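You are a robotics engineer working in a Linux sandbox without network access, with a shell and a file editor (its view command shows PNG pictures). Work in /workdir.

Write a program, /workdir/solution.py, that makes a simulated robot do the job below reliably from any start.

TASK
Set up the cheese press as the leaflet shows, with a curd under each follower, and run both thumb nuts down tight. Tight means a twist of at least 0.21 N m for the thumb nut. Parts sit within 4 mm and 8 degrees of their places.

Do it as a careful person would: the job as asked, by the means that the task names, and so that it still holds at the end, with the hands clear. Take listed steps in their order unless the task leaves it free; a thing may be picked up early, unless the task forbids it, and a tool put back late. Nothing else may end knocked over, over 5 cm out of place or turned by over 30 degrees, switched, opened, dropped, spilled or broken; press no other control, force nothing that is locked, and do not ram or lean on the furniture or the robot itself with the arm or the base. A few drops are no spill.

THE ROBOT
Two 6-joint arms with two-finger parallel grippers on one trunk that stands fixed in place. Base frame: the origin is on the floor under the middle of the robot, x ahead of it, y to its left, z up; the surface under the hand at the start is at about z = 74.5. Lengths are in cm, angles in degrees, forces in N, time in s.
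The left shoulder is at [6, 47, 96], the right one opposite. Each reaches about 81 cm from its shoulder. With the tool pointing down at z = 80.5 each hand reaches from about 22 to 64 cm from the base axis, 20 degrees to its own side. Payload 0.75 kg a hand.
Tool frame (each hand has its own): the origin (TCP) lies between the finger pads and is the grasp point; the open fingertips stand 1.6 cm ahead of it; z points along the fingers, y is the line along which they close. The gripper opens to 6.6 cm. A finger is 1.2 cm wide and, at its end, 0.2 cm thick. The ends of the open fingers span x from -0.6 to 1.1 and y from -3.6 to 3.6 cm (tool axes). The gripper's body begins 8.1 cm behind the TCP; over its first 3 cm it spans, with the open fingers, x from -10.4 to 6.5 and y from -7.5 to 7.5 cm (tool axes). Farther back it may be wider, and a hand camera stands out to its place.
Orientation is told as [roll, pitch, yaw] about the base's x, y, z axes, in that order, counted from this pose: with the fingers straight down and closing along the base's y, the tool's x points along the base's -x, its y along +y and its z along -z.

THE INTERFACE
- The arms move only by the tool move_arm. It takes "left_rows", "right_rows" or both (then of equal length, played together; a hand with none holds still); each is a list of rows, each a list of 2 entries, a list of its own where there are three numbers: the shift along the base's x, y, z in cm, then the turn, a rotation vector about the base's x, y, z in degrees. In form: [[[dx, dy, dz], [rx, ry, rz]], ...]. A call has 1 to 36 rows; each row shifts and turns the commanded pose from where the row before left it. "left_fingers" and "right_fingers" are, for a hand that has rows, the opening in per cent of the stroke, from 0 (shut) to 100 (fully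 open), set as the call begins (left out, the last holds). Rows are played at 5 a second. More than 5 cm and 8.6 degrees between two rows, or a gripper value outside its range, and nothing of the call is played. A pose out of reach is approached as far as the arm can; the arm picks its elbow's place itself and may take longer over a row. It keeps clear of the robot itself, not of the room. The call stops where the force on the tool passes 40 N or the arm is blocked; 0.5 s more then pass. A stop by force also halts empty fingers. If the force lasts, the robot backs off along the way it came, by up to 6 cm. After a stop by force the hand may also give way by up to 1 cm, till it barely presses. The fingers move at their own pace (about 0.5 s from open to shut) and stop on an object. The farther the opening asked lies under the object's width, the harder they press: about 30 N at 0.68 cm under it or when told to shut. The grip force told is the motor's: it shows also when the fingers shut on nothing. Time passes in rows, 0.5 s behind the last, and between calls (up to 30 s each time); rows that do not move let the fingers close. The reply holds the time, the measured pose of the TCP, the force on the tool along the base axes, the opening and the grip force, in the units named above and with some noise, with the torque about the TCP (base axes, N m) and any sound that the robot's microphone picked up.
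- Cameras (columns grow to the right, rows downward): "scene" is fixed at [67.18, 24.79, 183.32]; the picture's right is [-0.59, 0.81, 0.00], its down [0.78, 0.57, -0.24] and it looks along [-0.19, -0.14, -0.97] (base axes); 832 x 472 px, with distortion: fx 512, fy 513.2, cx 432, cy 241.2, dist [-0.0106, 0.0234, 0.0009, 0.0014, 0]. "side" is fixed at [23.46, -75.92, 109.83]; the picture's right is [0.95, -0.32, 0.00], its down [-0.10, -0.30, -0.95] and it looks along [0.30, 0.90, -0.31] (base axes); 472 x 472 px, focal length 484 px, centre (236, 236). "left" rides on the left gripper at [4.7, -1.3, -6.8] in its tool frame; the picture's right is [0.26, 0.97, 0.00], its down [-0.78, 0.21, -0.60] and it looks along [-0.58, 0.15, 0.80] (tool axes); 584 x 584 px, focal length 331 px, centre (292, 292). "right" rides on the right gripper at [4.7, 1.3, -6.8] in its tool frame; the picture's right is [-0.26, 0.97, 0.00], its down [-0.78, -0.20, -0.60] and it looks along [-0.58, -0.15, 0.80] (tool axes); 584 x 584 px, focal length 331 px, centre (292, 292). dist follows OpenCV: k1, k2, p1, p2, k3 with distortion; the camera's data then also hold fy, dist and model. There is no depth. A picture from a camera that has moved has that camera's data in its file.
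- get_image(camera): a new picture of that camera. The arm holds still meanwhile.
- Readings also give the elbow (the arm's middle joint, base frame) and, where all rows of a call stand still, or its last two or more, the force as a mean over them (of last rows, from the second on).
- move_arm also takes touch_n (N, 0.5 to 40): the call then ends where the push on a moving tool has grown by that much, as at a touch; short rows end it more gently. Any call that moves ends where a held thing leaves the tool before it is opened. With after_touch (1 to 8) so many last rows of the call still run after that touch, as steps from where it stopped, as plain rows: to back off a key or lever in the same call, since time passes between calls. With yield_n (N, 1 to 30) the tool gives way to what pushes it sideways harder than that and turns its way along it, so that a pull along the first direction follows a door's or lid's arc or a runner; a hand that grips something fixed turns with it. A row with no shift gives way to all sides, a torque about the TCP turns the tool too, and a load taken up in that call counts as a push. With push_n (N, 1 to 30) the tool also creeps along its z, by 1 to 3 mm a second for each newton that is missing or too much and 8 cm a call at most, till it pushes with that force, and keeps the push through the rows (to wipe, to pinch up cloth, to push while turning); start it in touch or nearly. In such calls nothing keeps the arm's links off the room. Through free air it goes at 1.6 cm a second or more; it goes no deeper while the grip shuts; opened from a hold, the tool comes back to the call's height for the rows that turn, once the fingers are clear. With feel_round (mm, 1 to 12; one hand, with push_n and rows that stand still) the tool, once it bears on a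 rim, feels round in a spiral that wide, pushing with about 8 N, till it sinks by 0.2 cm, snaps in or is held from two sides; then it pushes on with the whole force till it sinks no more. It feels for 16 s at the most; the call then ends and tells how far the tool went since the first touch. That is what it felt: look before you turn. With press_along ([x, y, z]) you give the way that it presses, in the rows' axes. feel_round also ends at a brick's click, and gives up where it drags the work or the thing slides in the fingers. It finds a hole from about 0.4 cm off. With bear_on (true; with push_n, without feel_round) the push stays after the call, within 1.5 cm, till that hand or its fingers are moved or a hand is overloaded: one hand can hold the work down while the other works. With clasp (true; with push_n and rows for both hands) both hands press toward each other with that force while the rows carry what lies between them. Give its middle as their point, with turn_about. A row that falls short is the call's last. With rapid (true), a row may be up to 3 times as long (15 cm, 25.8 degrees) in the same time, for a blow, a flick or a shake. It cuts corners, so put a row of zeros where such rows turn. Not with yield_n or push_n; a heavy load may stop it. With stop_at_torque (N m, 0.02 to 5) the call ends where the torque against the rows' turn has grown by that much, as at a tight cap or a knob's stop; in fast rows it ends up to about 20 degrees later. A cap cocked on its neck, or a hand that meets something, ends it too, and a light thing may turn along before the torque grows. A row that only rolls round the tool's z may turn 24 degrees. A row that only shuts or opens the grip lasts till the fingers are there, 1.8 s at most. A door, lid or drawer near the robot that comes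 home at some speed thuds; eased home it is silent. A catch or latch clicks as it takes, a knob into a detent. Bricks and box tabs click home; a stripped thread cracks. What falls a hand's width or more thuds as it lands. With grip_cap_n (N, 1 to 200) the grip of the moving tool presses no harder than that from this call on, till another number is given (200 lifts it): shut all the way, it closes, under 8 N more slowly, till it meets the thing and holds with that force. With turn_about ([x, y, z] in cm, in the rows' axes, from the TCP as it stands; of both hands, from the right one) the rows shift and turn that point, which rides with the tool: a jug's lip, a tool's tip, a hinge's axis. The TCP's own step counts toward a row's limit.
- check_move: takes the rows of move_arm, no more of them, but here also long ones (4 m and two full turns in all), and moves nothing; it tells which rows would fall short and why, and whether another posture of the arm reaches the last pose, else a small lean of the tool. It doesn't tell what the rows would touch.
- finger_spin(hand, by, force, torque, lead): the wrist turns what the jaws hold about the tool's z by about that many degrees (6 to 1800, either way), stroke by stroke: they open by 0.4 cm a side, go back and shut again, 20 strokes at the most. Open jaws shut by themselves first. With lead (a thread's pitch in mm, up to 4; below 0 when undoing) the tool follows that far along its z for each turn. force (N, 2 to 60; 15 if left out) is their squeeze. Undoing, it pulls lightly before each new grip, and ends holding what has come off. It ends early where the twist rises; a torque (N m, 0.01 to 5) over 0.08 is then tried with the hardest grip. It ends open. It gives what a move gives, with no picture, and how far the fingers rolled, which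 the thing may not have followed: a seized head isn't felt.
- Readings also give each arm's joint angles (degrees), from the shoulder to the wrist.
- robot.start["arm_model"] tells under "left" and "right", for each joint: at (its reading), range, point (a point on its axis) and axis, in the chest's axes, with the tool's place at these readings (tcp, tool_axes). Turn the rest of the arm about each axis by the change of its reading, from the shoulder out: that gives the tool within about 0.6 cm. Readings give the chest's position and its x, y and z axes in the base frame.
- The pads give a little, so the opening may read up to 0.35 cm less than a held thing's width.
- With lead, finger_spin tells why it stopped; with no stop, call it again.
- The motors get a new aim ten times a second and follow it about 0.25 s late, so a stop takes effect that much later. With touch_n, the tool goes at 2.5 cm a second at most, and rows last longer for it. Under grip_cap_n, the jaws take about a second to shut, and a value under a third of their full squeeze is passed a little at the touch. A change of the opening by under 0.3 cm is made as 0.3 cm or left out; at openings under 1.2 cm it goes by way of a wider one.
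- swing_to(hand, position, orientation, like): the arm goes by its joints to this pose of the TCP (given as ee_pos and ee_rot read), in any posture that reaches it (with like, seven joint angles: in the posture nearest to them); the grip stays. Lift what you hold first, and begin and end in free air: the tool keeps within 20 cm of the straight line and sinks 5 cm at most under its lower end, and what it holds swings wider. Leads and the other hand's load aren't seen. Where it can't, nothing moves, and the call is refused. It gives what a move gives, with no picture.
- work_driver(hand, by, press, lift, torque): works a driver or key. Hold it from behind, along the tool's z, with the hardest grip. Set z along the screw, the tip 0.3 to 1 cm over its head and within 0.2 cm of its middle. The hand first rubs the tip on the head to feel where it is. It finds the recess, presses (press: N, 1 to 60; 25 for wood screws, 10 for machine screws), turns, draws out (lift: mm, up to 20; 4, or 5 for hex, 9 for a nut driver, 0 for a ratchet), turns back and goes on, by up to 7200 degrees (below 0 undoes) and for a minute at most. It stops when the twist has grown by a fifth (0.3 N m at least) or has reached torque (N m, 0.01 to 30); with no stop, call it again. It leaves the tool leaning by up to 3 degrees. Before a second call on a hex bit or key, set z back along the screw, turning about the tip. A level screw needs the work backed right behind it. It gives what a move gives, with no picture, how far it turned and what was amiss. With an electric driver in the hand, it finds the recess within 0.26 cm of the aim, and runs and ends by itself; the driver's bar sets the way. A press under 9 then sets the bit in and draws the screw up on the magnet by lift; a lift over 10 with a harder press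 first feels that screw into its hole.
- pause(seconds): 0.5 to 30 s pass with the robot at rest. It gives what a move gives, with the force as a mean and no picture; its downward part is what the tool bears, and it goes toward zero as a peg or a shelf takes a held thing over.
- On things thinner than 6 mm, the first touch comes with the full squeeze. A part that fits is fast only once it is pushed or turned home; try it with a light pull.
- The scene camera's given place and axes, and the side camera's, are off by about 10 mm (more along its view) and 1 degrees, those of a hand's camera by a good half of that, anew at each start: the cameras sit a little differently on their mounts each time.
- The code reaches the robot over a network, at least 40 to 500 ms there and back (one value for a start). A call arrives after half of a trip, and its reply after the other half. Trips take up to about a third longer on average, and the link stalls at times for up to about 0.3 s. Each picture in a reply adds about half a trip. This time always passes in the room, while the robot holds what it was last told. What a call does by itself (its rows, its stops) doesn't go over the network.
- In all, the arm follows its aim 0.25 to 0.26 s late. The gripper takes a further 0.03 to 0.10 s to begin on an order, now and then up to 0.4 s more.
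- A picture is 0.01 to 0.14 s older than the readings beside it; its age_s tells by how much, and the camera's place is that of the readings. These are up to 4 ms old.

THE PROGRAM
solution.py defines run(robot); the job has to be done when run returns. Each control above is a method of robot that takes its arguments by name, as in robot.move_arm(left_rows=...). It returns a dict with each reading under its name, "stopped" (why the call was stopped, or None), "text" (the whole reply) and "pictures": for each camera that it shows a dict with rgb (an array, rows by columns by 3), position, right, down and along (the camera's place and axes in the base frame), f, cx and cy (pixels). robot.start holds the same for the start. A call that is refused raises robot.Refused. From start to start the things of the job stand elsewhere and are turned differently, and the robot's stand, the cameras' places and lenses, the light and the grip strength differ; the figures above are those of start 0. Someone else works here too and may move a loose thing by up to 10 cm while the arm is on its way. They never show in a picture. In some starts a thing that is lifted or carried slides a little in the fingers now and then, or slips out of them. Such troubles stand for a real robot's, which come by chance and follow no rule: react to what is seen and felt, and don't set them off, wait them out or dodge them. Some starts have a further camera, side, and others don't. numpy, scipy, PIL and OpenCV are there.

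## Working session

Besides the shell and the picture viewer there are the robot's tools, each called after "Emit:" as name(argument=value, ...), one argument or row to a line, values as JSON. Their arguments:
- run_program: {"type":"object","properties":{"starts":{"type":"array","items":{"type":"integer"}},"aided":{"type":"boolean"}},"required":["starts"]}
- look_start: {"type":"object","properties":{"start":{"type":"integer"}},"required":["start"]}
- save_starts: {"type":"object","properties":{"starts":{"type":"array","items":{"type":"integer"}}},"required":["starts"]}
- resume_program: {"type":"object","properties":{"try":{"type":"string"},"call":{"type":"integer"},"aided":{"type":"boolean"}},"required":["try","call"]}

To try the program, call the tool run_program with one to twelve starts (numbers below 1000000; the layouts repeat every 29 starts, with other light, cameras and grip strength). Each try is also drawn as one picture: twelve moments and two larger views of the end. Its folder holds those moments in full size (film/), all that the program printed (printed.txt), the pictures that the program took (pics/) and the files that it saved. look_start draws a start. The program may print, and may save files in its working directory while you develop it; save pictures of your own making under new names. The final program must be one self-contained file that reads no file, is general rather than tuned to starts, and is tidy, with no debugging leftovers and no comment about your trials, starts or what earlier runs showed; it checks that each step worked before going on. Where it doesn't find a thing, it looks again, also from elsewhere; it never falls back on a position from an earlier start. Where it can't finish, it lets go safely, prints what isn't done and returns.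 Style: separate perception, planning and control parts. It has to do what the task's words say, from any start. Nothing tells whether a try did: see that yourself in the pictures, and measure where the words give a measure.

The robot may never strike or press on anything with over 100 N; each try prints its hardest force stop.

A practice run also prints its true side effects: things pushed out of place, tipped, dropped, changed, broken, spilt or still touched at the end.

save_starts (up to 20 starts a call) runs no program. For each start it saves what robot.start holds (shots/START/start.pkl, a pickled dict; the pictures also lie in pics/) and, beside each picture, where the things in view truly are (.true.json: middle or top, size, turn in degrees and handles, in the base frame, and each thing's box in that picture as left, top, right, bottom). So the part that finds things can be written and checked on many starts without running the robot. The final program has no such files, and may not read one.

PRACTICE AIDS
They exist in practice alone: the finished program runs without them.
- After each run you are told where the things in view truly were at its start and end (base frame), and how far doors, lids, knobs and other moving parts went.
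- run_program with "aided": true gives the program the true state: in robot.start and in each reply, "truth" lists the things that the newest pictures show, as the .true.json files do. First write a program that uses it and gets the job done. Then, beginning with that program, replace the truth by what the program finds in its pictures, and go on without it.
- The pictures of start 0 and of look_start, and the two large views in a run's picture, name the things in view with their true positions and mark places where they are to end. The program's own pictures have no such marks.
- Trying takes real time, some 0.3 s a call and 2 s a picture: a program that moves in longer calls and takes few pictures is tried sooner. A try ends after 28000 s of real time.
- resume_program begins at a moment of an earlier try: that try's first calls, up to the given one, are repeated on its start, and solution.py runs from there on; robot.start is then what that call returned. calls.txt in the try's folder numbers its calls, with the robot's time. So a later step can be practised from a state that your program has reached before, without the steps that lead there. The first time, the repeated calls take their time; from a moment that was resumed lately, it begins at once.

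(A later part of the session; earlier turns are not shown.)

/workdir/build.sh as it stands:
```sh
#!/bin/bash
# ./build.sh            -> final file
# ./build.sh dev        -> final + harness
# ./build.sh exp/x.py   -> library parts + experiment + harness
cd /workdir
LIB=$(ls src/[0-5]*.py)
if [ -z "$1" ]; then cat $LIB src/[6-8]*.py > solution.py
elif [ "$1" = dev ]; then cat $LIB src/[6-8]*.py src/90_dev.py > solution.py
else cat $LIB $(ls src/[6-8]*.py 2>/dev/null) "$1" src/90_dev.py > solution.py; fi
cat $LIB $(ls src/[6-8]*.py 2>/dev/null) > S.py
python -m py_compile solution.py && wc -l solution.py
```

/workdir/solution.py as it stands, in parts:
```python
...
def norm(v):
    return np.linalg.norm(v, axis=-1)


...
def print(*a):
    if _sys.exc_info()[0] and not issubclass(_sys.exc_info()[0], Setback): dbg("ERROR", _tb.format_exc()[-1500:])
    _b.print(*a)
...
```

Emit:
run_program(
  starts=[171],
  aided=true,
)

```text
start 171: the program ran to its end; ended at 1511 s after 655 calls; force stops 0; side effects: none; picture: runs/051_start171/film.png
truly, at the start (base frame, cm): cheese press base middle [48.0, 7.5, 83.3], turned -50.0 degrees; whey pan middle [66.1, 42.3, 76.3], turned -40.0 degrees; cheese mold middle [47.5, 44.8, 78.5], turned -85.0 degrees; cheese curd middle [51.6, -14.5, 77.5], turned 175.0 degrees; follower middle [36.2, -16.6, 76.7], turned -7.0 degrees; cheese mold middle [50.3, 35.4, 78.5], turned -90.0 degrees; cheese curd middle [55.5, -24.5, 77.5], turned -90.0 degrees; follower middle [44.1, -17.9, 77.7], turned -173.0 degrees; press bar middle [68.3, -32.4, 76.0], turned -90.0 degrees; press spring middle [49.4, 24.6, 77.0], turned -27.0 degrees; press spring middle [45.4, 23.8, 77.0], turned 40.0 degrees; thumb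 nut middle [53.3, -30.9, 76.3], turned 84.0 degrees; thumb nut middle [48.4, -36.6, 76.3], turned -162.0 degrees; second cheese press parts board middle [53.5, -24.0, 75.4], turned -90.0 degrees; first cheese press parts board middle [53.8, 36.9, 75.6], turned -90.0 degrees
truly, at the end (base frame, cm): cheese press base middle [29.9, 2.1, 83.3], turned -86.0 degrees; whey pan middle [29.8, 2.2, 77.8], turned 94.0 degrees; cheese mold middle [29.5, 5.9, 80.4], turned 100.0 degrees; cheese curd middle [29.6, 5.8, 79.8], turned 117.0 degrees; follower middle [30.0, -1.6, 84.0], turned -34.0 degrees; cheese mold middle [30.0, -1.6, 80.4], turned 120.0 degrees; cheese curd middle [29.9, -1.7, 79.8], turned -68.0 degrees; follower middle [29.5, 6.0, 84.0], turned -55.0 degrees; press bar middle [29.9, 2.2, 87.1], turned -86.0 degrees; press spring middle [29.2, 11.9, 89.4], turned -33.0 degrees; press spring middle [30.5, -7.5, 89.4], turned -94.0 degrees; thumb nut middle [29.2, 11.8, 91.7], turned -68.0 degrees; thumb nut middle [30.6, -7.6, 91.7], turned -115.0 degrees; first cheese press parts board middle [53.8, 36.9, 75.6], turned -90.0 degrees; second cheese press parts board middle [53.5, -24.0, 75.4], turned -90.0 degrees
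Setback: the curd is not where it was
The press is set up; the nuts bore 0.33 and 0.35 N m.
```

```bash
cd /workdir; ls; cp -r src src_052 2>/dev/null; ./build.sh; export OMP_NUM_THREADS=1; python exp/lint.py solution.py; wc -l solution.py; diff -r src src_048
```

```text
S.py
S028.py
__pycache__
build.sh
exp
mont.py
pics
plot.py
resume.txt
runs
shots
solution.py
src
src_028
src_033
src_035
src_036
src_041
src_047
src_048
start0
tr.py
v
2372 solution.py
longest 146
2372 solution.py
diff -r src/20_calibration.py src_048/20_calibration.py
28,34d27
<     @functools.cached_property
<     def shades(self):
<         """The picture with its lightest shades drawn apart, as far as it is washed out."""
<         washed_out = np.sum(self.rgb[..., 1] > 240) / max(np.sum(self.rgb.max(2) > 60), 1)
<         share, levels = np.clip(1.5 * (washed_out - 0.25), 0, 0.6), np.linspace(0, 1, 256)
<         return np.uint8(np.rint(255 * ((1 - share) * levels + share * levels ** 16)))[self.rgb]
< 
diff -r src/25_fit.py src_048/25_fit.py
51c51
<     colours = cv2.remap(view.shades, places, None, cv2.INTER_LINEAR, borderMode=cv2.BORDER_REPLICATE)
---
>     colours = cv2.remap(view.rgb, places, None, cv2.INTER_LINEAR, borderMode=cv2.BORDER_REPLICATE)
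diff -r src/30_search.py src_048/30_search.py
49a50,58
>     def table(self):
>         """The outline of the table's top, as far as its tone is seen."""
>         tones, seen = cv2.blur(self.tones[0], (7, 7)), self.seen > 0.7
>         usual = np.median(tones[seen & (tones[..., 0] > np.median(tones[seen][:, 0]))], axis=0)
>         alike = cv2.morphologyEx(np.uint8(seen & (norm((tones - usual) / (0.17, 0.22, 0.6)) < 1)), cv2.MORPH_OPEN, np.ones((9, 9)))
>         _, patch_of, sizes, _ = cv2.connectedComponentsWithStats(alike)
>         large = sizes[:, cv2.CC_STAT_AREA] > 0.25 * sizes[1:, cv2.CC_STAT_AREA].max()
>         return ConvexHull(np.argwhere(large[patch_of] & (alike > 0))[:, ::-1] * self.CELL + self.CORNER[:2])
> 
113,131d121
< 
< 
< def bare_table(views):
<     """Places at which the views of one camera show the tone of the table's top."""
<     flats = [view.flatten(np.dstack([tone(view.rgb), trust_map(view)]), Relief.CORNER, Relief.CELL, Relief.SIZE) for view in views]
<     trusts = [cv2.erode(flat[..., 3], np.ones((3, 3)))[..., None] for flat in flats]
<     tones = cv2.blur(sum(flat[..., :3] * trust for flat, trust in zip(flats, trusts)) / (sum(trusts) + 1e-6), (7, 7))
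<     seen = sum(trusts)[..., 0] > 0.7
<     usual = np.median(tones[seen & (tones[..., 0] >= np.median(tones[seen][:, 0]))], axis=0)
<     alike = cv2.morphologyEx(np.uint8(seen & (norm((tones - usual) / (0.17, 0.22, 0.6)) < 1)), cv2.MORPH_OPEN, np.ones((9, 9)))
<     _, patch_of, sizes, _ = cv2.connectedComponentsWithStats(alike)
<     large = sizes[:, cv2.CC_STAT_AREA] > 0.25 * sizes[1:, cv2.CC_STAT_AREA].max(initial=0)
<     return np.argwhere(large[patch_of] & (alike > 0))[:, ::-1] * Relief.CELL + Relief.CORNER[:2]
< 
< 
< def table_outline(views):
<     """The outline of the table's top, as far as it is seen. Each camera shows it in a tone of its own."""
<     eyes = dict.fromkeys(view.eye for view in views)
<     return ConvexHull(np.vstack([bare_table([view for view in views if view.eye is eye]) for eye in eyes]))
diff -r src/70_job.py src_048/70_job.py
36c36
<                 scene = Scene(table_outline(views), things)
---
>                 scene = Scene(relief.table(), things)
diff -r src/90_dev.py src_048/90_dev.py
49c49
< def _light(v): w = _copy.copy(v); w.rgb = None; vars(w).pop("shades", None); return w
---
> def _light(v): w = _copy.copy(v); w.rgb = None; return w
```

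Emit:
run_program(
  starts=[135,137,139,141,144,147,150,153,156,159,162,200],
  aided=false,
)

```text
start 135: the program ran to its end; ended at 1290 s after 627 calls; force stops 0; side effects: none; picture: runs/052_start135/film.png
truly, at the start (base frame, cm): cheese press base middle [44.7, -0.4, 83.3], turned 6.0 degrees; whey pan middle [64.3, 35.6, 76.3], turned 156.0 degrees; cheese mold middle [57.8, 49.9, 78.0], turned -147.0 degrees; cheese curd middle [55.0, -15.5, 77.5], turned -89.0 degrees; follower middle [41.3, -13.8, 77.7], turned -77.0 degrees; cheese mold middle [47.6, 37.2, 78.5], turned -38.0 degrees; cheese curd middle [55.2, -24.4, 77.5], turned -89.0 degrees; follower middle [42.2, -22.4, 77.7], turned -38.0 degrees; press bar middle [63.5, -23.7, 77.1], turned -89.0 degrees; press spring middle [54.8, 22.8, 77.0], turned 88.0 degrees; press spring middle [44.5, 27.6, 77.0], turned -87.0 degrees; thumb nut middle [54.4, -30.7, 76.3], turned 113.0 degrees; thumb nut middle [38.6, -34.0, 75.8], turned -125.0 degrees; second cheese press parts board middle [53.2, -24.0, 75.4], turned -89.0 degrees; first cheese press parts board middle [53.2, 33.8, 75.6], turned -88.0 degrees
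truly, at the end (base frame, cm): cheese press base middle [32.4, -0.1, 83.3], turned 68.0 degrees; whey pan middle [32.3, -0.1, 77.8], turned 68.0 degrees; cheese mold middle [33.7, 3.3, 80.4], turned 141.0 degrees; cheese curd middle [33.6, 3.1, 79.8], turned -153.0 degrees; follower middle [33.7, 3.2, 84.0], turned -175.0 degrees; cheese mold middle [30.9, -3.6, 80.4], turned -89.0 degrees; cheese curd middle [30.8, -3.5, 79.8], turned 82.0 degrees; follower middle [30.9, -3.6, 84.0], turned -54.0 degrees; press bar middle [32.4, 0.0, 87.1], turned -112.0 degrees; press spring middle [35.9, 8.8, 89.4], turned 68.0 degrees; press spring middle [28.7, -9.1, 89.4], turned 179.0 degrees; thumb nut middle [28.7, -9.1, 91.7], turned -140.0 degrees; thumb nut middle [36.0, 8.9, 91.7], turned 127.0 degrees; first cheese press parts board middle [53.2, 33.8, 75.6], turned -88.0 degrees; second cheese press parts board middle [53.2, -24.0, 75.4], turned -89.0 degrees
The press is set up; the nuts bore 0.35 and 0.34 N m.

start 137: the program ran to its end; ended at 1177 s after 578 calls; force stops 0; side effects: none; picture: runs/052_start137/film.png
truly, at the start (base frame, cm): cheese press base middle [46.9, 6.8, 83.3], turned 36.0 degrees; whey pan middle [63.8, 37.8, 76.3], turned 83.0 degrees; cheese mold middle [49.5, 47.9, 78.5], turned -66.0 degrees; cheese curd middle [53.1, -10.8, 77.5], turned -25.0 degrees; follower middle [45.5, -15.5, 77.7], turned -90.0 degrees; cheese mold middle [50.3, 32.9, 78.5], turned -91.0 degrees; cheese curd middle [55.5, -24.5, 77.5], turned -90.0 degrees; follower middle [43.7, -23.2, 77.7], turned 7.0 degrees; press bar middle [63.8, -24.0, 77.1], turned -90.0 degrees; press spring middle [48.7, 24.9, 77.0], turned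 124.0 degrees; press spring middle [36.7, 27.4, 76.0], turned 161.0 degrees; thumb nut middle [50.2, -38.7, 75.5], turned -171.0 degrees; thumb nut middle [41.4, -29.8, 76.3], turned -164.0 degrees; second cheese press parts board middle [53.5, -24.0, 75.4], turned -90.0 degrees; first cheese press parts board middle [53.8, 34.4, 75.6], turned -91.0 degrees
truly, at the end (base frame, cm): cheese press base middle [30.3, -0.1, 83.3], turned 84.0 degrees; whey pan middle [30.2, -0.1, 77.8], turned -96.0 degrees; cheese mold middle [29.8, -3.8, 80.4], turned -78.0 degrees; cheese curd middle [30.5, 3.6, 79.8], turned -32.0 degrees; follower middle [29.7, -3.9, 84.0], turned -171.0 degrees; cheese mold middle [30.5, 3.5, 80.4], turned 99.0 degrees; cheese curd middle [29.9, -3.7, 79.8], turned -79.0 degrees; follower middle [30.5, 3.5, 84.0], turned -24.0 degrees; press bar middle [30.2, 0.0, 87.1], turned -97.0 degrees; press spring middle [29.3, -9.8, 89.4], turned 69.0 degrees; press spring middle [31.3, 9.5, 89.4], turned 38.0 degrees; thumb nut middle [31.3, 9.5, 91.7], turned 10.0 degrees; thumb nut middle [29.2, -9.8, 91.7], turned -126.0 degrees; first cheese press parts board middle [53.8, 34.4, 75.6], turned -91.0 degrees; second cheese press parts board middle [53.5, -24.0, 75.4], turned -90.0 degrees
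The press is set up; the nuts bore 0.34 and 0.34 N m.

start 139: the program ran to its end; ended at 1337 s after 618 calls; force stops 0; side effects: none; picture: runs/052_start139/film.png
truly, at the start (base frame, cm): cheese press base middle [49.5, 8.6, 83.3], turned -87.0 degrees; whey pan middle [64.8, 45.5, 76.3], turned -95.0 degrees; cheese mold middle [48.8, 51.8, 78.5], turned -176.0 degrees; cheese curd middle [53.2, -9.9, 77.5], turned 141.0 degrees; follower middle [35.1, -15.7, 76.7], turned -50.0 degrees; cheese mold middle [51.7, 35.4, 78.5], turned -10.0 degrees; cheese curd middle [55.5, -19.5, 77.5], turned -90.0 degrees; follower middle [45.5, -19.5, 77.7], turned -90.0 degrees; press bar middle [68.3, -24.1, 76.4], turned -67.0 degrees; press spring middle [62.2, 23.0, 75.4], turned 4.0 degrees; press spring middle [45.0, 33.1, 77.0], turned -177.0 degrees; thumb nut middle [52.5, -33.4, 75.8], turned -110.0 degrees; thumb nut middle [47.1, -34.2, 75.3], turned 166.0 degrees; second cheese press parts board middle [53.5, -19.0, 75.4], turned -90.0 degrees
truly, at the end (base frame, cm): cheese press base middle [29.1, 2.4, 83.3], turned -87.0 degrees; whey pan middle [29.1, 2.4, 77.8], turned 93.0 degrees; cheese mold middle [29.3, -1.4, 80.4], turned 137.0 degrees; cheese curd middle [29.0, 5.9, 79.8], turned 149.0 degrees; follower middle [28.8, 5.9, 84.0], turned -159.0 degrees; cheese mold middle [28.9, 6.0, 80.4], turned 156.0 degrees; cheese curd middle [29.2, -1.3, 79.8], turned 69.0 degrees; follower middle [29.3, -1.4, 84.0], turned -148.0 degrees; press bar middle [29.1, 2.3, 87.1], turned 93.0 degrees; press spring middle [28.7, 12.0, 89.4], turned -170.0 degrees; press spring middle [29.6, -7.4, 89.4], turned 58.0 degrees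; thumb nut middle [28.6, 12.1, 91.7], turned 109.0 degrees; thumb nut middle [29.7, -7.3, 91.7], turned -160.0 degrees; first cheese press parts board middle [53.5, 39.0, 75.6], turned -90.0 degrees; second cheese press parts board middle [53.5, -19.0, 75.4], turned -90.0 degrees
Setback: the mold is not where it was
The press is set up; the nuts bore 0.32 and 0.33 N m.

start 141: the program ran to its end; ended at 1291 s after 624 calls; force stops 0; side effects: none; picture: runs/052_start141/film.png
truly, at the start (base frame, cm): cheese press base middle [55.2, 8.4, 83.3], turned 168.0 degrees; whey pan middle [61.4, 34.5, 76.3], turned -90.0 degrees; cheese mold middle [56.6, 47.2, 78.5], turned 175.0 degrees; cheese curd middle [55.5, -15.5, 77.5], turned -90.0 degrees; follower middle [47.8, -11.4, 77.7], turned -1.0 degrees; cheese mold middle [48.3, 39.0, 78.5], turned -80.0 degrees; cheese curd middle [55.5, -24.5, 77.5], turned -90.0 degrees; follower middle [36.0, -18.4, 76.7], turned -92.0 degrees; press bar middle [63.8, -24.0, 77.1], turned -90.0 degrees; press spring middle [65.2, 23.7, 77.0], turned -100.0 degrees; press spring middle [37.5, 25.2, 76.0], turned 51.0 degrees; thumb nut middle [55.5, -33.0, 76.3], turned -90.0 degrees; thumb nut middle [42.3, -34.9, 76.3], turned -19.0 degrees; second cheese press parts board middle [53.5, -24.0, 75.4], turned -90.0 degrees; first cheese press parts board middle [53.9, 34.5, 75.6], turned -90.0 degrees
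truly, at the end (base frame, cm): cheese press base middle [29.6, 0.4, 83.3], turned -89.0 degrees; whey pan middle [29.6, 0.4, 77.8], turned -89.0 degrees; cheese mold middle [29.4, 4.0, 80.4], turned -60.0 degrees; cheese curd middle [29.5, -3.4, 79.8], turned 170.0 degrees; follower middle [29.4, 4.0, 84.0], turned 160.0 degrees; cheese mold middle [29.6, -3.4, 80.4], turned -114.0 degrees; cheese curd middle [29.3, 3.9, 79.8], turned -125.0 degrees; follower middle [29.7, -3.3, 84.0], turned -106.0 degrees; press bar middle [29.7, 0.4, 87.1], turned -89.0 degrees; press spring middle [29.7, -9.3, 89.4], turned 158.0 degrees; press spring middle [29.6, 10.1, 89.4], turned 69.0 degrees; thumb nut middle [29.5, 10.1, 91.7], turned -28.0 degrees; thumb nut middle [29.8, -9.3, 91.7], turned 173.0 degrees; first cheese press parts board middle [53.9, 34.5, 75.6], turned -90.0 degrees; second cheese press parts board middle [53.5, -24.0, 75.4], turned -90.0 degrees
The press is set up; the nuts bore 0.32 and 0.33 N m.

start 144: the program ran to its end; ended at 1357 s after 630 calls; force stops 0; side effects: none; picture: runs/052_start144/film.png
truly, at the start (base frame, cm): cheese press base middle [51.5, 0.4, 83.3], turned -1.0 degrees; whey pan middle [66.3, 35.7, 76.3], turned -101.0 degrees; cheese mold middle [52.5, 40.8, 78.5], turned -92.0 degrees; cheese curd middle [52.6, -23.7, 77.5], turned 8.0 degrees; follower middle [44.2, -27.2, 77.7], turned 69.0 degrees; cheese mold middle [48.3, 26.0, 78.5], turned -161.0 degrees; cheese curd middle [50.2, -37.9, 77.5], turned -40.0 degrees; follower middle [34.9, -26.8, 76.7], turned -55.0 degrees; press bar middle [62.5, -28.1, 77.1], turned -86.0 degrees; press spring middle [60.6, 22.6, 77.0],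 turned -154.0 degrees; press spring middle [47.0, 16.8, 77.0], turned 36.0 degrees; thumb nut middle [58.8, -39.6, 76.3], turned -175.0 degrees; thumb nut middle [41.1, -42.8, 76.3], turned -116.0 degrees; second cheese press parts board middle [52.2, -28.8, 75.4], turned -86.0 degrees; first cheese press parts board middle [53.7, 29.6, 75.6], turned -91.0 degrees
truly, at the end (base frame, cm): cheese press base middle [33.4, -0.2, 83.3], turned -66.0 degrees; whey pan middle [33.3, -0.2, 77.8], turned 114.0 degrees; cheese mold middle [34.7, -3.6, 80.4], turned -132.0 degrees; cheese curd middle [31.6, 3.0, 79.8], turned -128.0 degrees; follower middle [31.7, 3.2, 84.0], turned -86.0 degrees; cheese mold middle [31.7, 3.1, 80.4], turned -30.0 degrees; cheese curd middle [34.5, -3.8, 79.8], turned 4.0 degrees; follower middle [34.7, -3.5, 84.0], turned -43.0 degrees; press bar middle [33.3, -0.2, 87.1], turned -66.0 degrees; press spring middle [37.3, -9.0, 89.4], turned -135.0 degrees; press spring middle [29.5, 8.7, 89.4], turned -147.0 degrees; thumb nut middle [29.4, 8.7, 91.7], turned -142.0 degrees; thumb nut middle [37.3, -9.1, 91.7], turned -92.0 degrees; second cheese press parts board middle [52.2, -28.8, 75.4], turned -86.0 degrees; first cheese press parts board middle [53.7, 29.6, 75.6], turned -91.0 degrees
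Setback: no arm can bring a thumb nut to its place
The press is set up; the nuts bore 0.32 and 0.39 N m.

start 147: the program ran to its end; ended at 1389 s after 595 calls; force stops 0; side effects: none; picture: runs/052_start147/film.png
truly, at the start (base frame, cm): cheese press base middle [52.4, 2.4, 83.3], turned -172.0 degrees; whey pan middle [60.0, 40.4, 76.3], turned -95.0 degrees; cheese mold middle [49.4, 49.5, 78.1], turned -158.0 degrees; cheese curd middle [62.5, -12.5, 77.5], turned 129.0 degrees; follower middle [43.5, -12.0, 77.7], turned 63.0 degrees; cheese mold middle [50.0, 32.5, 78.5], turned -90.0 degrees; cheese curd middle [55.5, -24.5, 77.5], turned -90.0 degrees; follower middle [47.0, -24.0, 77.7], turned 154.0 degrees; press bar middle [66.0, -32.8, 76.8], turned 99.0 degrees; press spring middle [54.9, 24.8, 77.0], turned 129.0 degrees; press spring middle [35.0, 23.0, 76.0], turned 135.0 degrees; thumb nut middle [51.0, -38.3, 75.8], turned -179.0 degrees; thumb nut middle [44.5, -38.6, 75.5], turned 23.0 degrees; second cheese press parts board middle [53.5, -24.0, 75.4], turned -90.0 degrees; first cheese press parts board middle [53.5, 34.0, 75.6], turned -90.0 degrees
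truly, at the end (base frame, cm): cheese press base middle [31.0, -1.5, 83.3], turned -104.0 degrees; whey pan middle [30.9, -1.6, 77.8], turned -104.0 degrees; cheese mold middle [31.7, 2.0, 80.4], turned 142.0 degrees; cheese curd middle [31.8, 2.2, 79.8], turned 129.0 degrees; follower middle [29.9, -5.1, 84.0], turned -45.0 degrees; cheese mold middle [29.9, -5.2, 80.4], turned -98.0 degrees; cheese curd middle [29.8, -5.4, 79.8], turned -71.0 degrees; follower middle [31.7, 1.9, 84.0], turned -112.0 degrees; press bar middle [31.0, -1.4, 87.1], turned -104.0 degrees; press spring middle [28.5, -10.9, 89.4], turned 160.0 degrees; press spring middle [33.4, 7.8, 89.4], turned 98.0 degrees; thumb nut middle [33.3, 7.9, 91.7], turned 2.0 degrees; thumb nut middle [28.6, -10.9, 91.7], turned 44.0 degrees; first cheese press parts board middle [53.5, 34.0, 75.6], turned -90.0 degrees; second cheese press parts board middle [53.5, -24.0, 75.4], turned -90.0 degrees
The press is set up; the nuts bore 0.35 and 0.33 N m.

start 150: the program ran to its end; ended at 1263 s after 654 calls; force stops 0; side effects: none; picture: runs/052_start150/film.png
truly, at the start (base frame, cm): cheese press base middle [49.2, 6.4, 83.3], turned 87.0 degrees; whey pan middle [65.3, 37.9, 76.3], turned 172.0 degrees; cheese mold middle [55.0, 49.7, 78.2], turned 80.0 degrees; cheese curd middle [48.8, -13.8, 77.5], turned -49.0 degrees; follower middle [37.7, -17.2, 77.5], turned -25.0 degrees; cheese mold middle [50.8, 34.0, 78.5], turned -28.0 degrees; cheese curd middle [53.9, -26.0, 77.5], turned 165.0 degrees; follower middle [45.0, -24.6, 77.7], turned -88.0 degrees; press bar middle [64.6, -25.5, 77.1], turned 88.0 degrees; press spring middle [65.3, 23.5, 77.0],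 turned 138.0 degrees; press spring middle [44.9, 22.1, 77.0], turned -9.0 degrees; thumb nut middle [55.5, -36.5, 76.3], turned -31.0 degrees; thumb nut middle [38.0, -30.2, 75.7], turned -94.0 degrees; second cheese press parts board middle [53.0, -23.9, 75.4], turned -88.0 degrees; first cheese press parts board middle [52.6, 34.6, 75.6], turned -93.0 degrees
truly, at the end (base frame, cm): cheese press base middle [29.0, 1.7, 83.3], turned 90.0 degrees; whey pan middle [28.9, 1.7, 77.8], turned 91.0 degrees; cheese mold middle [28.8, 5.3, 80.4], turned 38.0 degrees; cheese curd middle [28.9, 5.2, 79.8], turned -102.0 degrees; follower middle [28.8, 5.2, 84.0], turned -145.0 degrees; cheese mold middle [28.9, -2.0, 80.4], turned 14.0 degrees; cheese curd middle [29.0, -1.9, 79.8], turned -168.0 degrees; follower middle [28.9, -2.0, 84.0], turned -115.0 degrees; press bar middle [29.0, 1.7, 87.1], turned 91.0 degrees; press spring middle [28.9, 11.4, 89.4], turned 84.0 degrees; press spring middle [29.0, -8.0, 89.4], turned -128.0 degrees; thumb nut middle [29.1, -8.0, 91.7], turned 15.0 degrees; thumb nut middle [28.9, 11.4, 91.7], turned 151.0 degrees; first cheese press parts board middle [52.6, 34.6, 75.6], turned -93.0 degrees; second cheese press parts board middle [53.0, -23.9, 75.4], turned -88.0 degrees
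The press is set up; the nuts bore 0.35 and 0.33 N m.

start 153: the program ran to its end; ended at 1248 s after 641 calls; force stops 0; side effects: none; picture: runs/052_start153/film.png
truly, at the start (base frame, cm): cheese press base middle [51.5, 10.8, 83.3], turned 176.0 degrees; whey pan middle [65.4, 40.1, 76.3], turned -11.0 degrees; cheese mold middle [49.5, 42.3, 78.5], turned -91.0 degrees; cheese curd middle [54.4, -14.3, 77.5], turned -175.0 degrees; follower middle [37.2, -15.5, 77.3], turned -137.0 degrees; cheese mold middle [62.7, 25.0, 78.5], turned -104.0 degrees; cheese curd middle [54.9, -23.3, 77.5], turned 125.0 degrees; follower middle [45.3, -23.9, 77.7], turned -92.0 degrees; press bar middle [63.6, -24.1, 77.1], turned -92.0 degrees; press spring middle [47.5, 21.0, 77.0], turned -172.0 degrees; press spring middle [41.3, 27.4, 77.0], turned 78.0 degrees; thumb nut middle [52.2, -38.0, 75.8], turned 142.0 degrees; thumb nut middle [37.8, -32.5, 75.7], turned 118.0 degrees; second cheese press parts board middle [53.3, -23.7, 75.4], turned -92.0 degrees
truly, at the end (base frame, cm): cheese press base middle [29.3, 1.3, 83.3], turned -90.0 degrees; whey pan middle [29.3, 1.3, 77.8], turned -90.0 degrees; cheese mold middle [29.2, 4.9, 80.4], turned 15.0 degrees; cheese curd middle [29.2, -2.5, 79.8], turned 68.0 degrees; follower middle [29.3, 4.9, 84.0], turned 93.0 degrees; cheese mold middle [29.3, -2.5, 80.4], turned 116.0 degrees; cheese curd middle [29.2, 5.1, 79.8], turned 57.0 degrees; follower middle [29.3, -2.4, 84.0], turned 90.0 degrees; press bar middle [29.3, 1.3, 87.1], turned -90.0 degrees; press spring middle [29.4, 11.0, 89.4], turned -129.0 degrees; press spring middle [29.4, -8.4, 89.4], turned -38.0 degrees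; thumb nut middle [29.4, 11.0, 91.7], turned -75.0 degrees; thumb nut middle [29.3, -8.4, 91.7], turned -164.0 degrees; first cheese press parts board middle [52.9, 33.7, 75.6], turned -91.0 degrees; second cheese press parts board middle [53.3, -23.7, 75.4], turned -92.0 degrees
The press is set up; the nuts bore 0.32 and 0.34 N m.

start 156: the program ran to its end; ended at 1201 s after 545 calls; force stops 0; side effects: none; picture: runs/052_start156/film.png
truly, at the start (base frame, cm): cheese press base middle [44.5, 4.4, 83.3], turned 125.0 degrees; whey pan middle [60.2, 31.1, 76.3], turned -179.0 degrees; cheese mold middle [59.2, 47.2, 78.5], turned -116.0 degrees; cheese curd middle [50.1, -14.6, 77.5], turned -52.0 degrees; follower middle [38.3, -14.3, 77.5], turned -134.0 degrees; cheese mold middle [49.1, 46.4, 78.5], turned -142.0 degrees; cheese curd middle [53.0, -23.4, 77.5], turned -163.0 degrees; follower middle [36.5, -25.5, 76.7], turned 3.0 degrees; press bar middle [61.8, -21.3, 77.1], turned -92.0 degrees; press spring middle [47.6, 28.8, 77.0], turned 21.0 degrees; press spring middle [37.3, 20.7, 76.0], turned -177.0 degrees; thumb nut middle [55.6, -35.6, 76.3], turned -44.0 degrees; thumb nut middle [46.9, -36.3, 76.3], turned 98.0 degrees; second cheese press parts board middle [53.5, -24.0, 75.4], turned -90.0 degrees
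truly, at the end (base frame, cm): cheese press base middle [30.1, 3.4, 83.3], turned 95.0 degrees; whey pan middle [30.1, 3.4, 77.8], turned 95.0 degrees; cheese mold middle [29.8, 7.0, 80.4], turned 0.0 degrees; cheese curd middle [30.2, -0.4, 79.8], turned -57.0 degrees; follower middle [29.8, 7.1, 84.0], turned 111.0 degrees; cheese mold middle [30.4, -0.4, 80.4], turned -108.0 degrees; cheese curd middle [29.9, 6.9, 79.8], turned -39.0 degrees; follower middle [30.4, -0.4, 84.0], turned 3.0 degrees; press bar middle [30.2, 3.5, 87.1], turned -85.0 degrees; press spring middle [31.0, -6.3, 89.4], turned -93.0 degrees; press spring middle [29.3, 13.0, 89.4], turned 20.0 degrees; thumb nut middle [29.3, 13.0, 91.7], turned 20.0 degrees; thumb nut middle [31.0, -6.3, 91.7], turned -160.0 degrees; first cheese press parts board middle [53.5, 34.0, 75.6], turned -90.0 degrees; second cheese press parts board middle [53.5, -24.0, 75.4], turned -90.0 degrees
The press is set up; the nuts bore 0.32 and 0.33 N m.

start 159: the program ran to its end; ended at 1475 s after 686 calls; force stops 0; side effects: none; picture: runs/052_start159/film.png
truly, at the start (base frame, cm): cheese press base middle [44.1, 14.9, 83.3], turned -18.0 degrees; whey pan middle [61.3, 40.2, 76.3], turned 72.0 degrees; cheese mold middle [60.6, 57.3, 78.5], turned 159.0 degrees; cheese curd middle [55.9, -4.8, 77.5], turned -89.0 degrees; follower middle [47.8, -6.1, 77.7], turned 14.0 degrees; cheese mold middle [47.5, 46.3, 78.5], turned 94.0 degrees; cheese curd middle [56.0, -13.8, 77.5], turned -89.0 degrees; follower middle [37.8, -8.9, 77.3], turned 13.0 degrees; press bar middle [64.3, -13.2, 77.1], turned -89.0 degrees; press spring middle [52.3, 53.7, 77.0], turned -64.0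 degrees; press spring middle [44.9, 27.9, 75.4], turned -2.0 degrees; thumb nut middle [52.4, -26.1, 76.3], turned -39.0 degrees; thumb nut middle [44.3, -27.8, 75.8], turned -168.0 degrees; second cheese press parts board middle [54.0, -13.4, 75.4], turned -89.0 degrees; first cheese press parts board middle [53.5, 44.0, 75.6], turned -90.0 degrees
truly, at the end (base frame, cm): cheese press base middle [28.7, 5.3, 83.3], turned 90.0 degrees; whey pan middle [28.7, 5.2, 77.8], turned -90.0 degrees; cheese mold middle [28.6, 8.9, 80.4], turned -34.0 degrees; cheese curd middle [28.7, 1.6, 79.8], turned -174.0 degrees; follower middle [28.7, 1.5, 84.0], turned -2.0 degrees; cheese mold middle [28.8, 1.5, 80.4], turned 66.0 degrees; cheese curd middle [28.7, 8.8, 79.8], turned -52.0 degrees; follower middle [28.7, 8.8, 84.0], turned -109.0 degrees; press bar middle [28.6, 5.3, 87.1], turned -90.0 degrees; press spring middle [28.8, 14.9, 89.4], turned -69.0 degrees; press spring middle [28.6, -4.5, 89.4], turned -23.0 degrees; thumb nut middle [28.7, 15.0, 91.7], turned 60.0 degrees; thumb nut middle [28.6, -4.4, 91.7], turned -165.0 degrees; first cheese press parts board middle [53.5, 44.0, 75.6], turned -90.0 degrees
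Setback: the mold is not where it was
The press is set up; the nuts bore 0.33 and 0.36 N m.

start 162: the program ran to its end; ended at 1326 s after 597 calls; force stops 0; side effects: none; picture: runs/052_start162/film.png
truly, at the start (base frame, cm): cheese press base middle [54.5, 1.0, 83.3], turned 176.0 degrees; whey pan middle [68.8, 36.2, 76.2], turned 27.0 degrees; cheese mold middle [47.6, 46.8, 78.5], turned -31.0 degrees; cheese curd middle [50.6, -18.8, 77.5], turned 30.0 degrees; follower middle [37.1, -12.9, 77.3], turned -136.0 degrees; cheese mold middle [47.9, 29.7, 78.5], turned 175.0 degrees; cheese curd middle [57.3, -38.6, 77.2], turned 168.0 degrees; follower middle [36.4, -23.6, 76.7], turned -105.0 degrees; press bar middle [63.8, -24.0, 77.1], turned -90.0 degrees; press spring middle [52.3, 39.1, 77.0], turned 147.0 degrees; press spring middle [35.9, 23.8, 76.0], turned -100.0 degrees; thumb nut middle [47.2, -25.9, 76.3], turned 74.0 degrees; thumb nut middle [45.7, -36.9, 76.3], turned 143.0 degrees; second cheese press parts board middle [53.5, -24.0, 75.4], turned -90.0 degrees
truly, at the end (base frame, cm): cheese press base middle [29.3, 3.6, 83.3], turned -91.0 degrees; whey pan middle [29.2, 3.7, 77.8], turned -91.0 degrees; cheese mold middle [29.1, -0.1, 80.4], turned -31.0 degrees; cheese curd middle [29.3, 7.2, 79.8], turned 46.0 degrees; follower middle [29.2, 7.2, 84.0], turned 132.0 degrees; cheese mold middle [29.3, 7.3, 80.4], turned -3.0 degrees; cheese curd middle [29.0, -0.2, 79.8], turned -148.0 degrees; follower middle [29.2, -0.1, 84.0], turned -100.0 degrees; press bar middle [29.4, 3.7, 87.1], turned -91.0 degrees; press spring middle [29.5, 13.3, 89.4], turned 171.0 degrees; press spring middle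 [29.1, -6.0, 89.4], turned -69.0 degrees; thumb nut middle [29.5, 13.3, 91.7], turned 150.0 degrees; thumb nut middle [29.1, -6.1, 91.7], turned -165.0 degrees; first cheese press parts board middle [53.5, 34.0, 75.6], turned -90.0 degrees; second cheese press parts board middle [53.5, -24.0, 75.4], turned -90.0 degrees
The press is set up; the nuts bore 0.32 and 0.37 N m.

start 200: the program ran to its end; ended at 1393 s after 707 calls; force stops 0; side effects: none; picture: runs/052_start200/film.png
truly, at the start (base frame, cm): cheese press base middle [48.0, 7.5, 83.3], turned -50.0 degrees; whey pan middle [66.1, 42.3, 76.3], turned -40.0 degrees; cheese mold middle [47.5, 44.8, 78.5], turned -85.0 degrees; cheese curd middle [51.6, -14.5, 77.5], turned 175.0 degrees; follower middle [36.2, -16.6, 76.7], turned -7.0 degrees; cheese mold middle [50.3, 35.4, 78.5], turned -90.0 degrees; cheese curd middle [55.5, -24.5, 77.5], turned -90.0 degrees; follower middle [44.1, -17.9, 77.7], turned -173.0 degrees; press bar middle [68.3, -32.4, 76.0], turned -90.0 degrees; press spring middle [49.4, 24.6, 77.0], turned -27.0 degrees; press spring middle [45.4, 23.8, 77.0], turned 40.0 degrees; thumb nut middle [53.3, -30.9, 76.3], turned 84.0 degrees; thumb nut middle [48.4, -36.6, 76.3], turned -162.0 degrees; second cheese press parts board middle [53.5, -24.0, 75.4], turned -90.0 degrees; first cheese press parts board middle [53.8, 36.9, 75.6], turned -90.0 degrees
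truly, at the end (base frame, cm): cheese press base middle [32.6, 2.0, 83.3], turned -76.0 degrees; whey pan middle [32.6, 2.0, 77.8], turned -76.0 degrees; cheese mold middle [33.4, -1.6, 80.4], turned -111.0 degrees; cheese curd middle [31.5, 5.4, 79.8], turned 117.0 degrees; follower middle [31.6, 5.6, 84.0], turned -43.0 degrees; cheese mold middle [31.6, 5.5, 80.4], turned 70.0 degrees; cheese curd middle [33.6, -1.7, 79.8], turned -73.0 degrees; follower middle [33.4, -1.7, 84.0], turned -175.0 degrees; press bar middle [32.5, 2.1, 87.1], turned 104.0 degrees; press spring middle [34.8, -7.4, 89.4], turned -24.0 degrees; press spring middle [30.3, 11.4, 89.4], turned 12.0 degrees; thumb nut middle [34.9, -7.4, 91.7], turned 164.0 degrees; thumb nut middle [30.3, 11.4, 91.7], turned 164.0 degrees; first cheese press parts board middle [53.8, 36.9, 75.6], turned -90.0 degrees; second cheese press parts board middle [53.5, -24.0, 75.4], turned -90.0 degrees
The press is set up; the nuts bore 0.37 and 0.39 N m.
```

View /workdir/runs/052_start144/film.png

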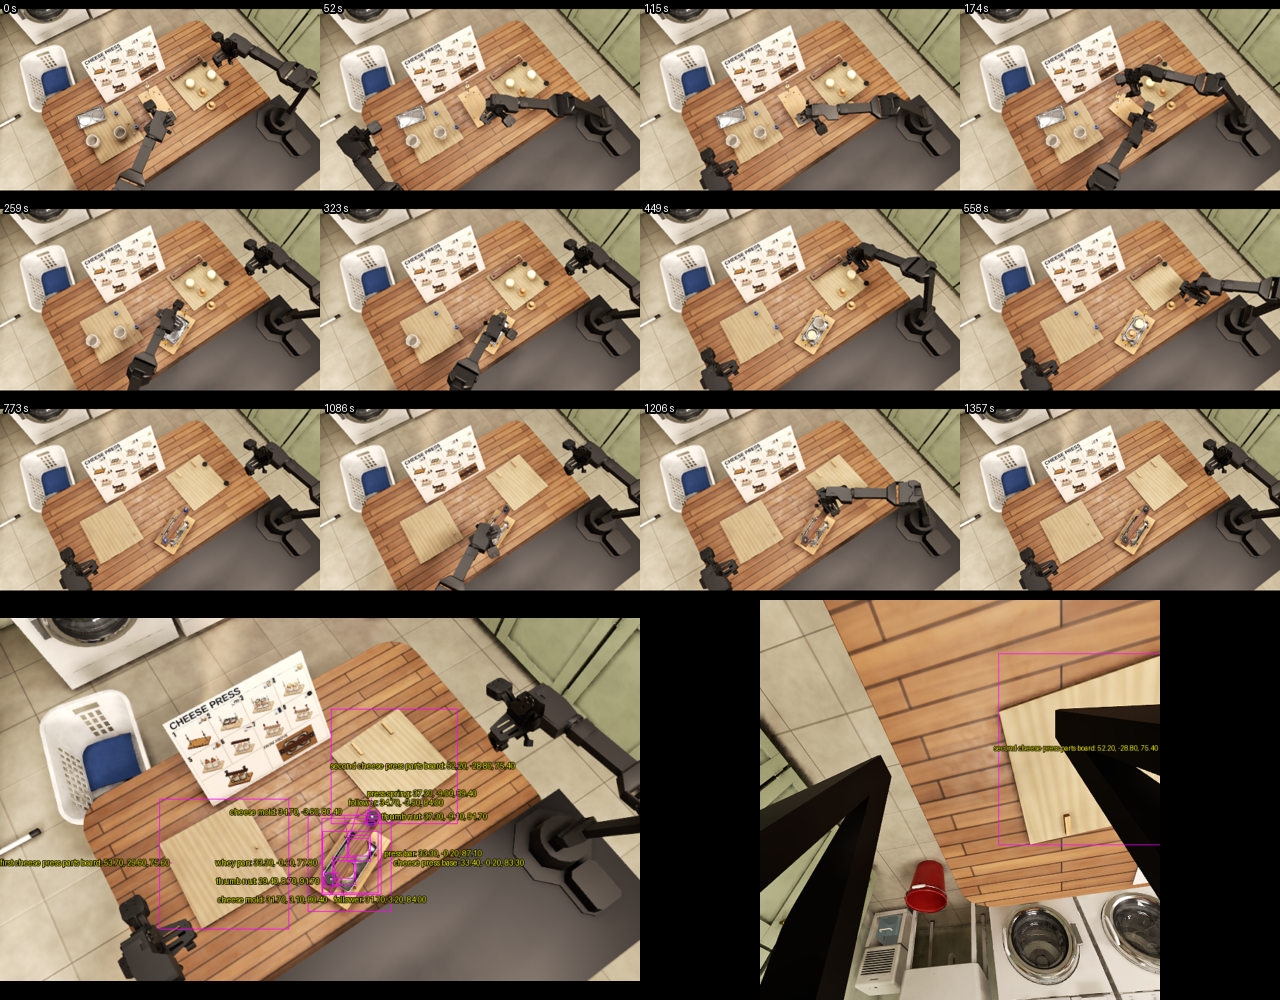

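```bash
cd /workdir; cat exp/sum.sh; bash exp/sum.sh 052 2>&1 | head -60; grep -n -i -E "truth|open\(|pickle|\.json|imwrite|imread|debug|start [0-9]|trial|run [0-9]|TODO|np\.save|np\.load" solution.py; head -40 solution.py
```

```text
#!/bin/bash
# exp/sum.sh RUN : the key lines of each dev.txt
for d in /workdir/runs/$1*; do echo "== $d"; grep -E "SETBACK|REACH|PUT |TIGHT|FAILED|real s|Error|calibrate" $d/dev.txt | sed -E 's/ p \[[^]]*\]//; s/ +/ /g' | cut -c1-${2:-110}; done
== /workdir/runs/052_start135
grep: /workdir/runs/052_start135/dev.txt: No such file or directory
== /workdir/runs/052_start137
grep: /workdir/runs/052_start137/dev.txt: No such file or directory
== /workdir/runs/052_start139
grep: /workdir/runs/052_start139/dev.txt: No such file or directory
== /workdir/runs/052_start141
grep: /workdir/runs/052_start141/dev.txt: No such file or directory
== /workdir/runs/052_start144
grep: /workdir/runs/052_start144/dev.txt: No such file or directory
== /workdir/runs/052_start147
grep: /workdir/runs/052_start147/dev.txt: No such file or directory
== /workdir/runs/052_start150
grep: /workdir/runs/052_start150/dev.txt: No such file or directory
== /workdir/runs/052_start153
grep: /workdir/runs/052_start153/dev.txt: No such file or directory
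== /workdir/runs/052_start156
grep: /workdir/runs/052_start156/dev.txt: No such file or directory
== /workdir/runs/052_start159
grep: /workdir/runs/052_start159/dev.txt: No such file or directory
== /workdir/runs/052_start162
grep: /workdir/runs/052_start162/dev.txt: No such file or directory
== /workdir/runs/052_start200
grep: /workdir/runs/052_start200/dev.txt: No such file or directory
971:        trial = fit(kind, start, views, others, 0.15 if guess else 0.5, guess)
972:        idle = 0 if worth(trial) > worth(best) + 0.02 else idle + 1
973:        best = max(best, trial, key=worth)
"""Sets up the cheese press: pan, molds, curds, followers, bar, springs, thumb nuts.

The file has five parts: geometry, perception, planning, control and the job itself.
Lengths are in cm, angles in degrees, places in the robot's base frame.
"""
import copy
import functools
import itertools

import cv2
import numpy as np
from scipy.interpolate import interp1d
from scipy.sparse import coo_matrix
from scipy.sparse.csgraph import connected_components
from scipy.spatial import ConvexHull
from scipy.spatial.distance import cdist
from scipy.spatial.transform import Rotation

# ======================================================================================
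# GEOMETRY: poses, the arms' kinematics and the shapes of the parts
# ======================================================================================

X, Y, Z = np.eye(3)
HANDS = ("left", "right")
TABLE_Z = 74.5


def vec(*values):
    return np.array(values, float)


def norm(v):
    return np.linalg.norm(v, axis=-1)


def unit(v):
    return v / np.maximum(norm(v), 1e-9)[..., None]


def rotation(vector):
```

```bash
cd /workdir; ls runs/052_start144; head -5 runs/052_start144/calls.txt | cut -c1-300; for d in runs/052_start*; do echo "== $d: $(grep -c -i -E 'thud|crack|knock|left the|slip|fell|drop' $d/calls.txt)"; grep -i -E 'thud|crack|knock|left the|slip|fell|drop' $d/calls.txt | cut -c1-220 | head -5; cat $d/printed.txt | cut -c1-200 | tail -4; done
```

```text
calls.txt
film
film.png
pics
printed.txt
solution.py
1 0.8 s swing_to
2 1.6 s swing_to
3 5.5 s move_arm
4 5.6 s get_image
5 5.7 s get_image
== runs/052_start135: 0
The press is set up; the nuts bore 0.35 and 0.34 N m.
== runs/052_start137: 0
The press is set up; the nuts bore 0.34 and 0.34 N m.
== runs/052_start139: 0
Setback: the mold is not where it was
The press is set up; the nuts bore 0.32 and 0.33 N m.
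== runs/052_start141: 0
The press is set up; the nuts bore 0.32 and 0.33 N m.
== runs/052_start144: 0
Setback: no arm can bring a thumb nut to its place
The press is set up; the nuts bore 0.32 and 0.39 N m.
== runs/052_start147: 0
The press is set up; the nuts bore 0.35 and 0.33 N m.
== runs/052_start150: 0
The press is set up; the nuts bore 0.35 and 0.33 N m.
== runs/052_start153: 0
The press is set up; the nuts bore 0.32 and 0.34 N m.
== runs/052_start156: 0
The press is set up; the nuts bore 0.32 and 0.33 N m.
== runs/052_start159: 0
Setback: the mold is not where it was
The press is set up; the nuts bore 0.33 and 0.36 N m.
== runs/052_start162: 0
The press is set up; the nuts bore 0.32 and 0.37 N m.
== runs/052_start200: 0
The press is set up; the nuts bore 0.37 and 0.39 N m.
```

```bash
cd /workdir; cat > /tmp/ends.py <<'E'
import numpy as np
# base xy, turn, pan, molds, followers, curds, bar, springs, nuts (true end places of run 052)
D={135:((32.4,-.1),68,(32.3,-.1),[(33.7,3.3),(30.9,-3.6)],[(33.7,3.2),(30.9,-3.6)],[(33.6,3.1),(30.8,-3.5)],(32.4,0),[(35.9,8.8),(28.7,-9.1)],[(28.7,-9.1),(36,8.9)]),
137:((30.3,-.1),84,(30.2,-.1),[(29.8,-3.8),(30.5,3.5)],[(29.7,-3.9),(30.5,3.5)],[(30.5,3.6),(29.9,-3.7)],(30.2,0),[(29.3,-9.8),(31.3,9.5)],[(31.3,9.5),(29.2,-9.8)]),
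139:((29.1,2.4),-87,(29.1,2.4),[(29.3,-1.4),(28.9,6)],[(28.8,5.9),(29.3,-1.4)],[(29,5.9),(29.2,-1.3)],(29.1,2.3),[(28.7,12),(29.6,-7.4)],[(28.6,12.1),(29.7,-7.3)]),
141:((29.6,.4),-89,(29.6,.4),[(29.4,4),(29.6,-3.4)],[(29.4,4),(29.7,-3.3)],[(29.5,-3.4),(29.3,3.9)],(29.7,.4),[(29.7,-9.3),(29.6,10.1)],[(29.5,10.1),(29.8,-9.3)]),
144:((33.4,-.2),-66,(33.3,-.2),[(34.7,-3.6),(31.7,3.1)],[(31.7,3.2),(34.7,-3.5)],[(31.6,3),(34.5,-3.8)],(33.3,-.2),[(37.3,-9),(29.5,8.7)],[(29.4,8.7),(37.3,-9.1)]),
147:((31,-1.5),-104,(30.9,-1.6),[(31.7,2),(29.9,-5.2)],[(29.9,-5.1),(31.7,1.9)],[(31.8,2.2),(29.8,-5.4)],(31,-1.4),[(28.5,-10.9),(33.4,7.8)],[(33.3,7.9),(28.6,-10.9)]),
150:((29,1.7),90,(28.9,1.7),[(28.8,5.3),(28.9,-2)],[(28.8,5.2),(28.9,-2)],[(28.9,5.2),(29,-1.9)],(29,1.7),[(28.9,11.4),(29,-8)],[(29.1,-8),(28.9,11.4)]),
153:((29.3,1.3),-90,(29.3,1.3),[(29.2,4.9),(29.3,-2.5)],[(29.3,4.9),(29.3,-2.4)],[(29.2,-2.5),(29.2,5.1)],(29.3,1.3),[(29.4,11),(29.4,-8.4)],[(29.4,11),(29.3,-8.4)]),
156:((30.1,3.4),95,(30.1,3.4),[(29.8,7),(30.4,-.4)],[(29.8,7.1),(30.4,-.4)],[(30.2,-.4),(29.9,6.9)],(30.2,3.5),[(31,-6.3),(29.3,13)],[(29.3,13),(31,-6.3)]),
159:((28.7,5.3),90,(28.7,5.2),[(28.6,8.9),(28.8,1.5)],[(28.7,1.5),(28.7,8.8)],[(28.7,1.6),(28.7,8.8)],(28.6,5.3),[(28.8,14.9),(28.6,-4.5)],[(28.7,15),(28.6,-4.4)]),
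162:((29.3,3.6),-91,(29.2,3.7),[(29.1,-.1),(29.3,7.3)],[(29.2,7.2),(29.2,-.1)],[(29.3,7.2),(29,-.2)],(29.4,3.7),[(29.5,13.3),(29.1,-6)],[(29.5,13.3),(29.1,-6.1)]),
200:((32.6,2),-76,(32.6,2),[(33.4,-1.6),(31.6,5.5)],[(31.6,5.6),(33.4,-1.7)],[(31.5,5.4),(33.6,-1.7)],(32.5,2.1),[(34.8,-7.4),(30.3,11.4)],[(34.9,-7.4),(30.3,11.4)])}
for s,(b,t,pan,mo,fo,cu,bar,sp,nu) in D.items():
    b=np.array(b);u=np.array([np.cos(np.radians(t)),np.sin(np.radians(t))])
    e=lambda ps,r:max(min(np.linalg.norm(np.array(p)-b-k*r*u) for k in(1,-1)) for p in ps)*10
    print(s,*["%s %.1f"%(n,e(p,r)) for n,p,r in(("pan",[pan],0),("mold",mo,3.7),("foll",fo,3.7),("curd",cu,3.7),("bar",[bar],0),("spring",sp,9.7),("nut",nu,9.7))])
E
python /tmp/ends.py; grep -n -E "3\.7|3\.65|9\.7" solution.py | head; sed -n '/^def run/,$p' solution.py
```

```text
135 pan 1.0 mold 1.3 foll 1.6 curd 3.0 bar 1.0 spring 1.6 nut 0.7
137 pan 1.0 mold 2.0 foll 2.4 curd 1.9 bar 1.4 spring 0.5 nut 1.0
139 pan 0.0 mold 1.1 foll 2.2 curd 2.2 bar 1.0 spring 1.4 nut 0.9
141 pan 0.0 mold 1.7 foll 1.7 curd 3.1 bar 1.0 spring 1.7 nut 0.7
144 pan 1.0 mold 2.1 foll 2.2 curd 4.6 bar 1.0 spring 0.8 nut 0.7
147 pan 1.4 mold 2.3 foll 2.7 curd 4.3 bar 1.0 spring 1.5 nut 0.5
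150 pan 1.0 mold 2.2 foll 2.8 curd 2.2 bar 0.0 spring 1.0 nut 1.0
153 pan 0.0 mold 1.4 foll 1.0 curd 1.4 bar 0.0 spring 1.0 nut 1.0
156 pan 0.0 mold 1.2 foll 1.2 curd 2.5 bar 1.4 spring 0.8 nut 0.8
159 pan 1.0 mold 1.4 foll 2.0 curd 2.0 bar 1.0 spring 1.4 nut 1.0
162 pan 1.4 mold 1.4 foll 1.9 curd 2.6 bar 1.4 spring 1.0 nut 0.3
200 pan 0.0 mold 1.4 foll 1.5 curd 2.8 bar 1.4 spring 1.5 nut 0.5
323:DECK, COLLAR_LOW, COLLAR_TOP, ROD_TOP, ROD_X, RING_X = 2.48, 10.4, 11.17, 17.6, 9.7, 3.69
381:LEAFLET = Kind("leaflet", 1, Shape([block(42, 29.7, 0, 0.3, at=(0, 11))], 1.5), 360, 0.15, (0.05, 0.1, 5.4), (0.1, 0.12, 0.4), (60,))
398:           45, 0.8, (0.13, 0.11, 3.75), (0.1, 0.11, 0.45), (0, 20, 45, 180))
def run(robot):
    Job(robot).do()
```

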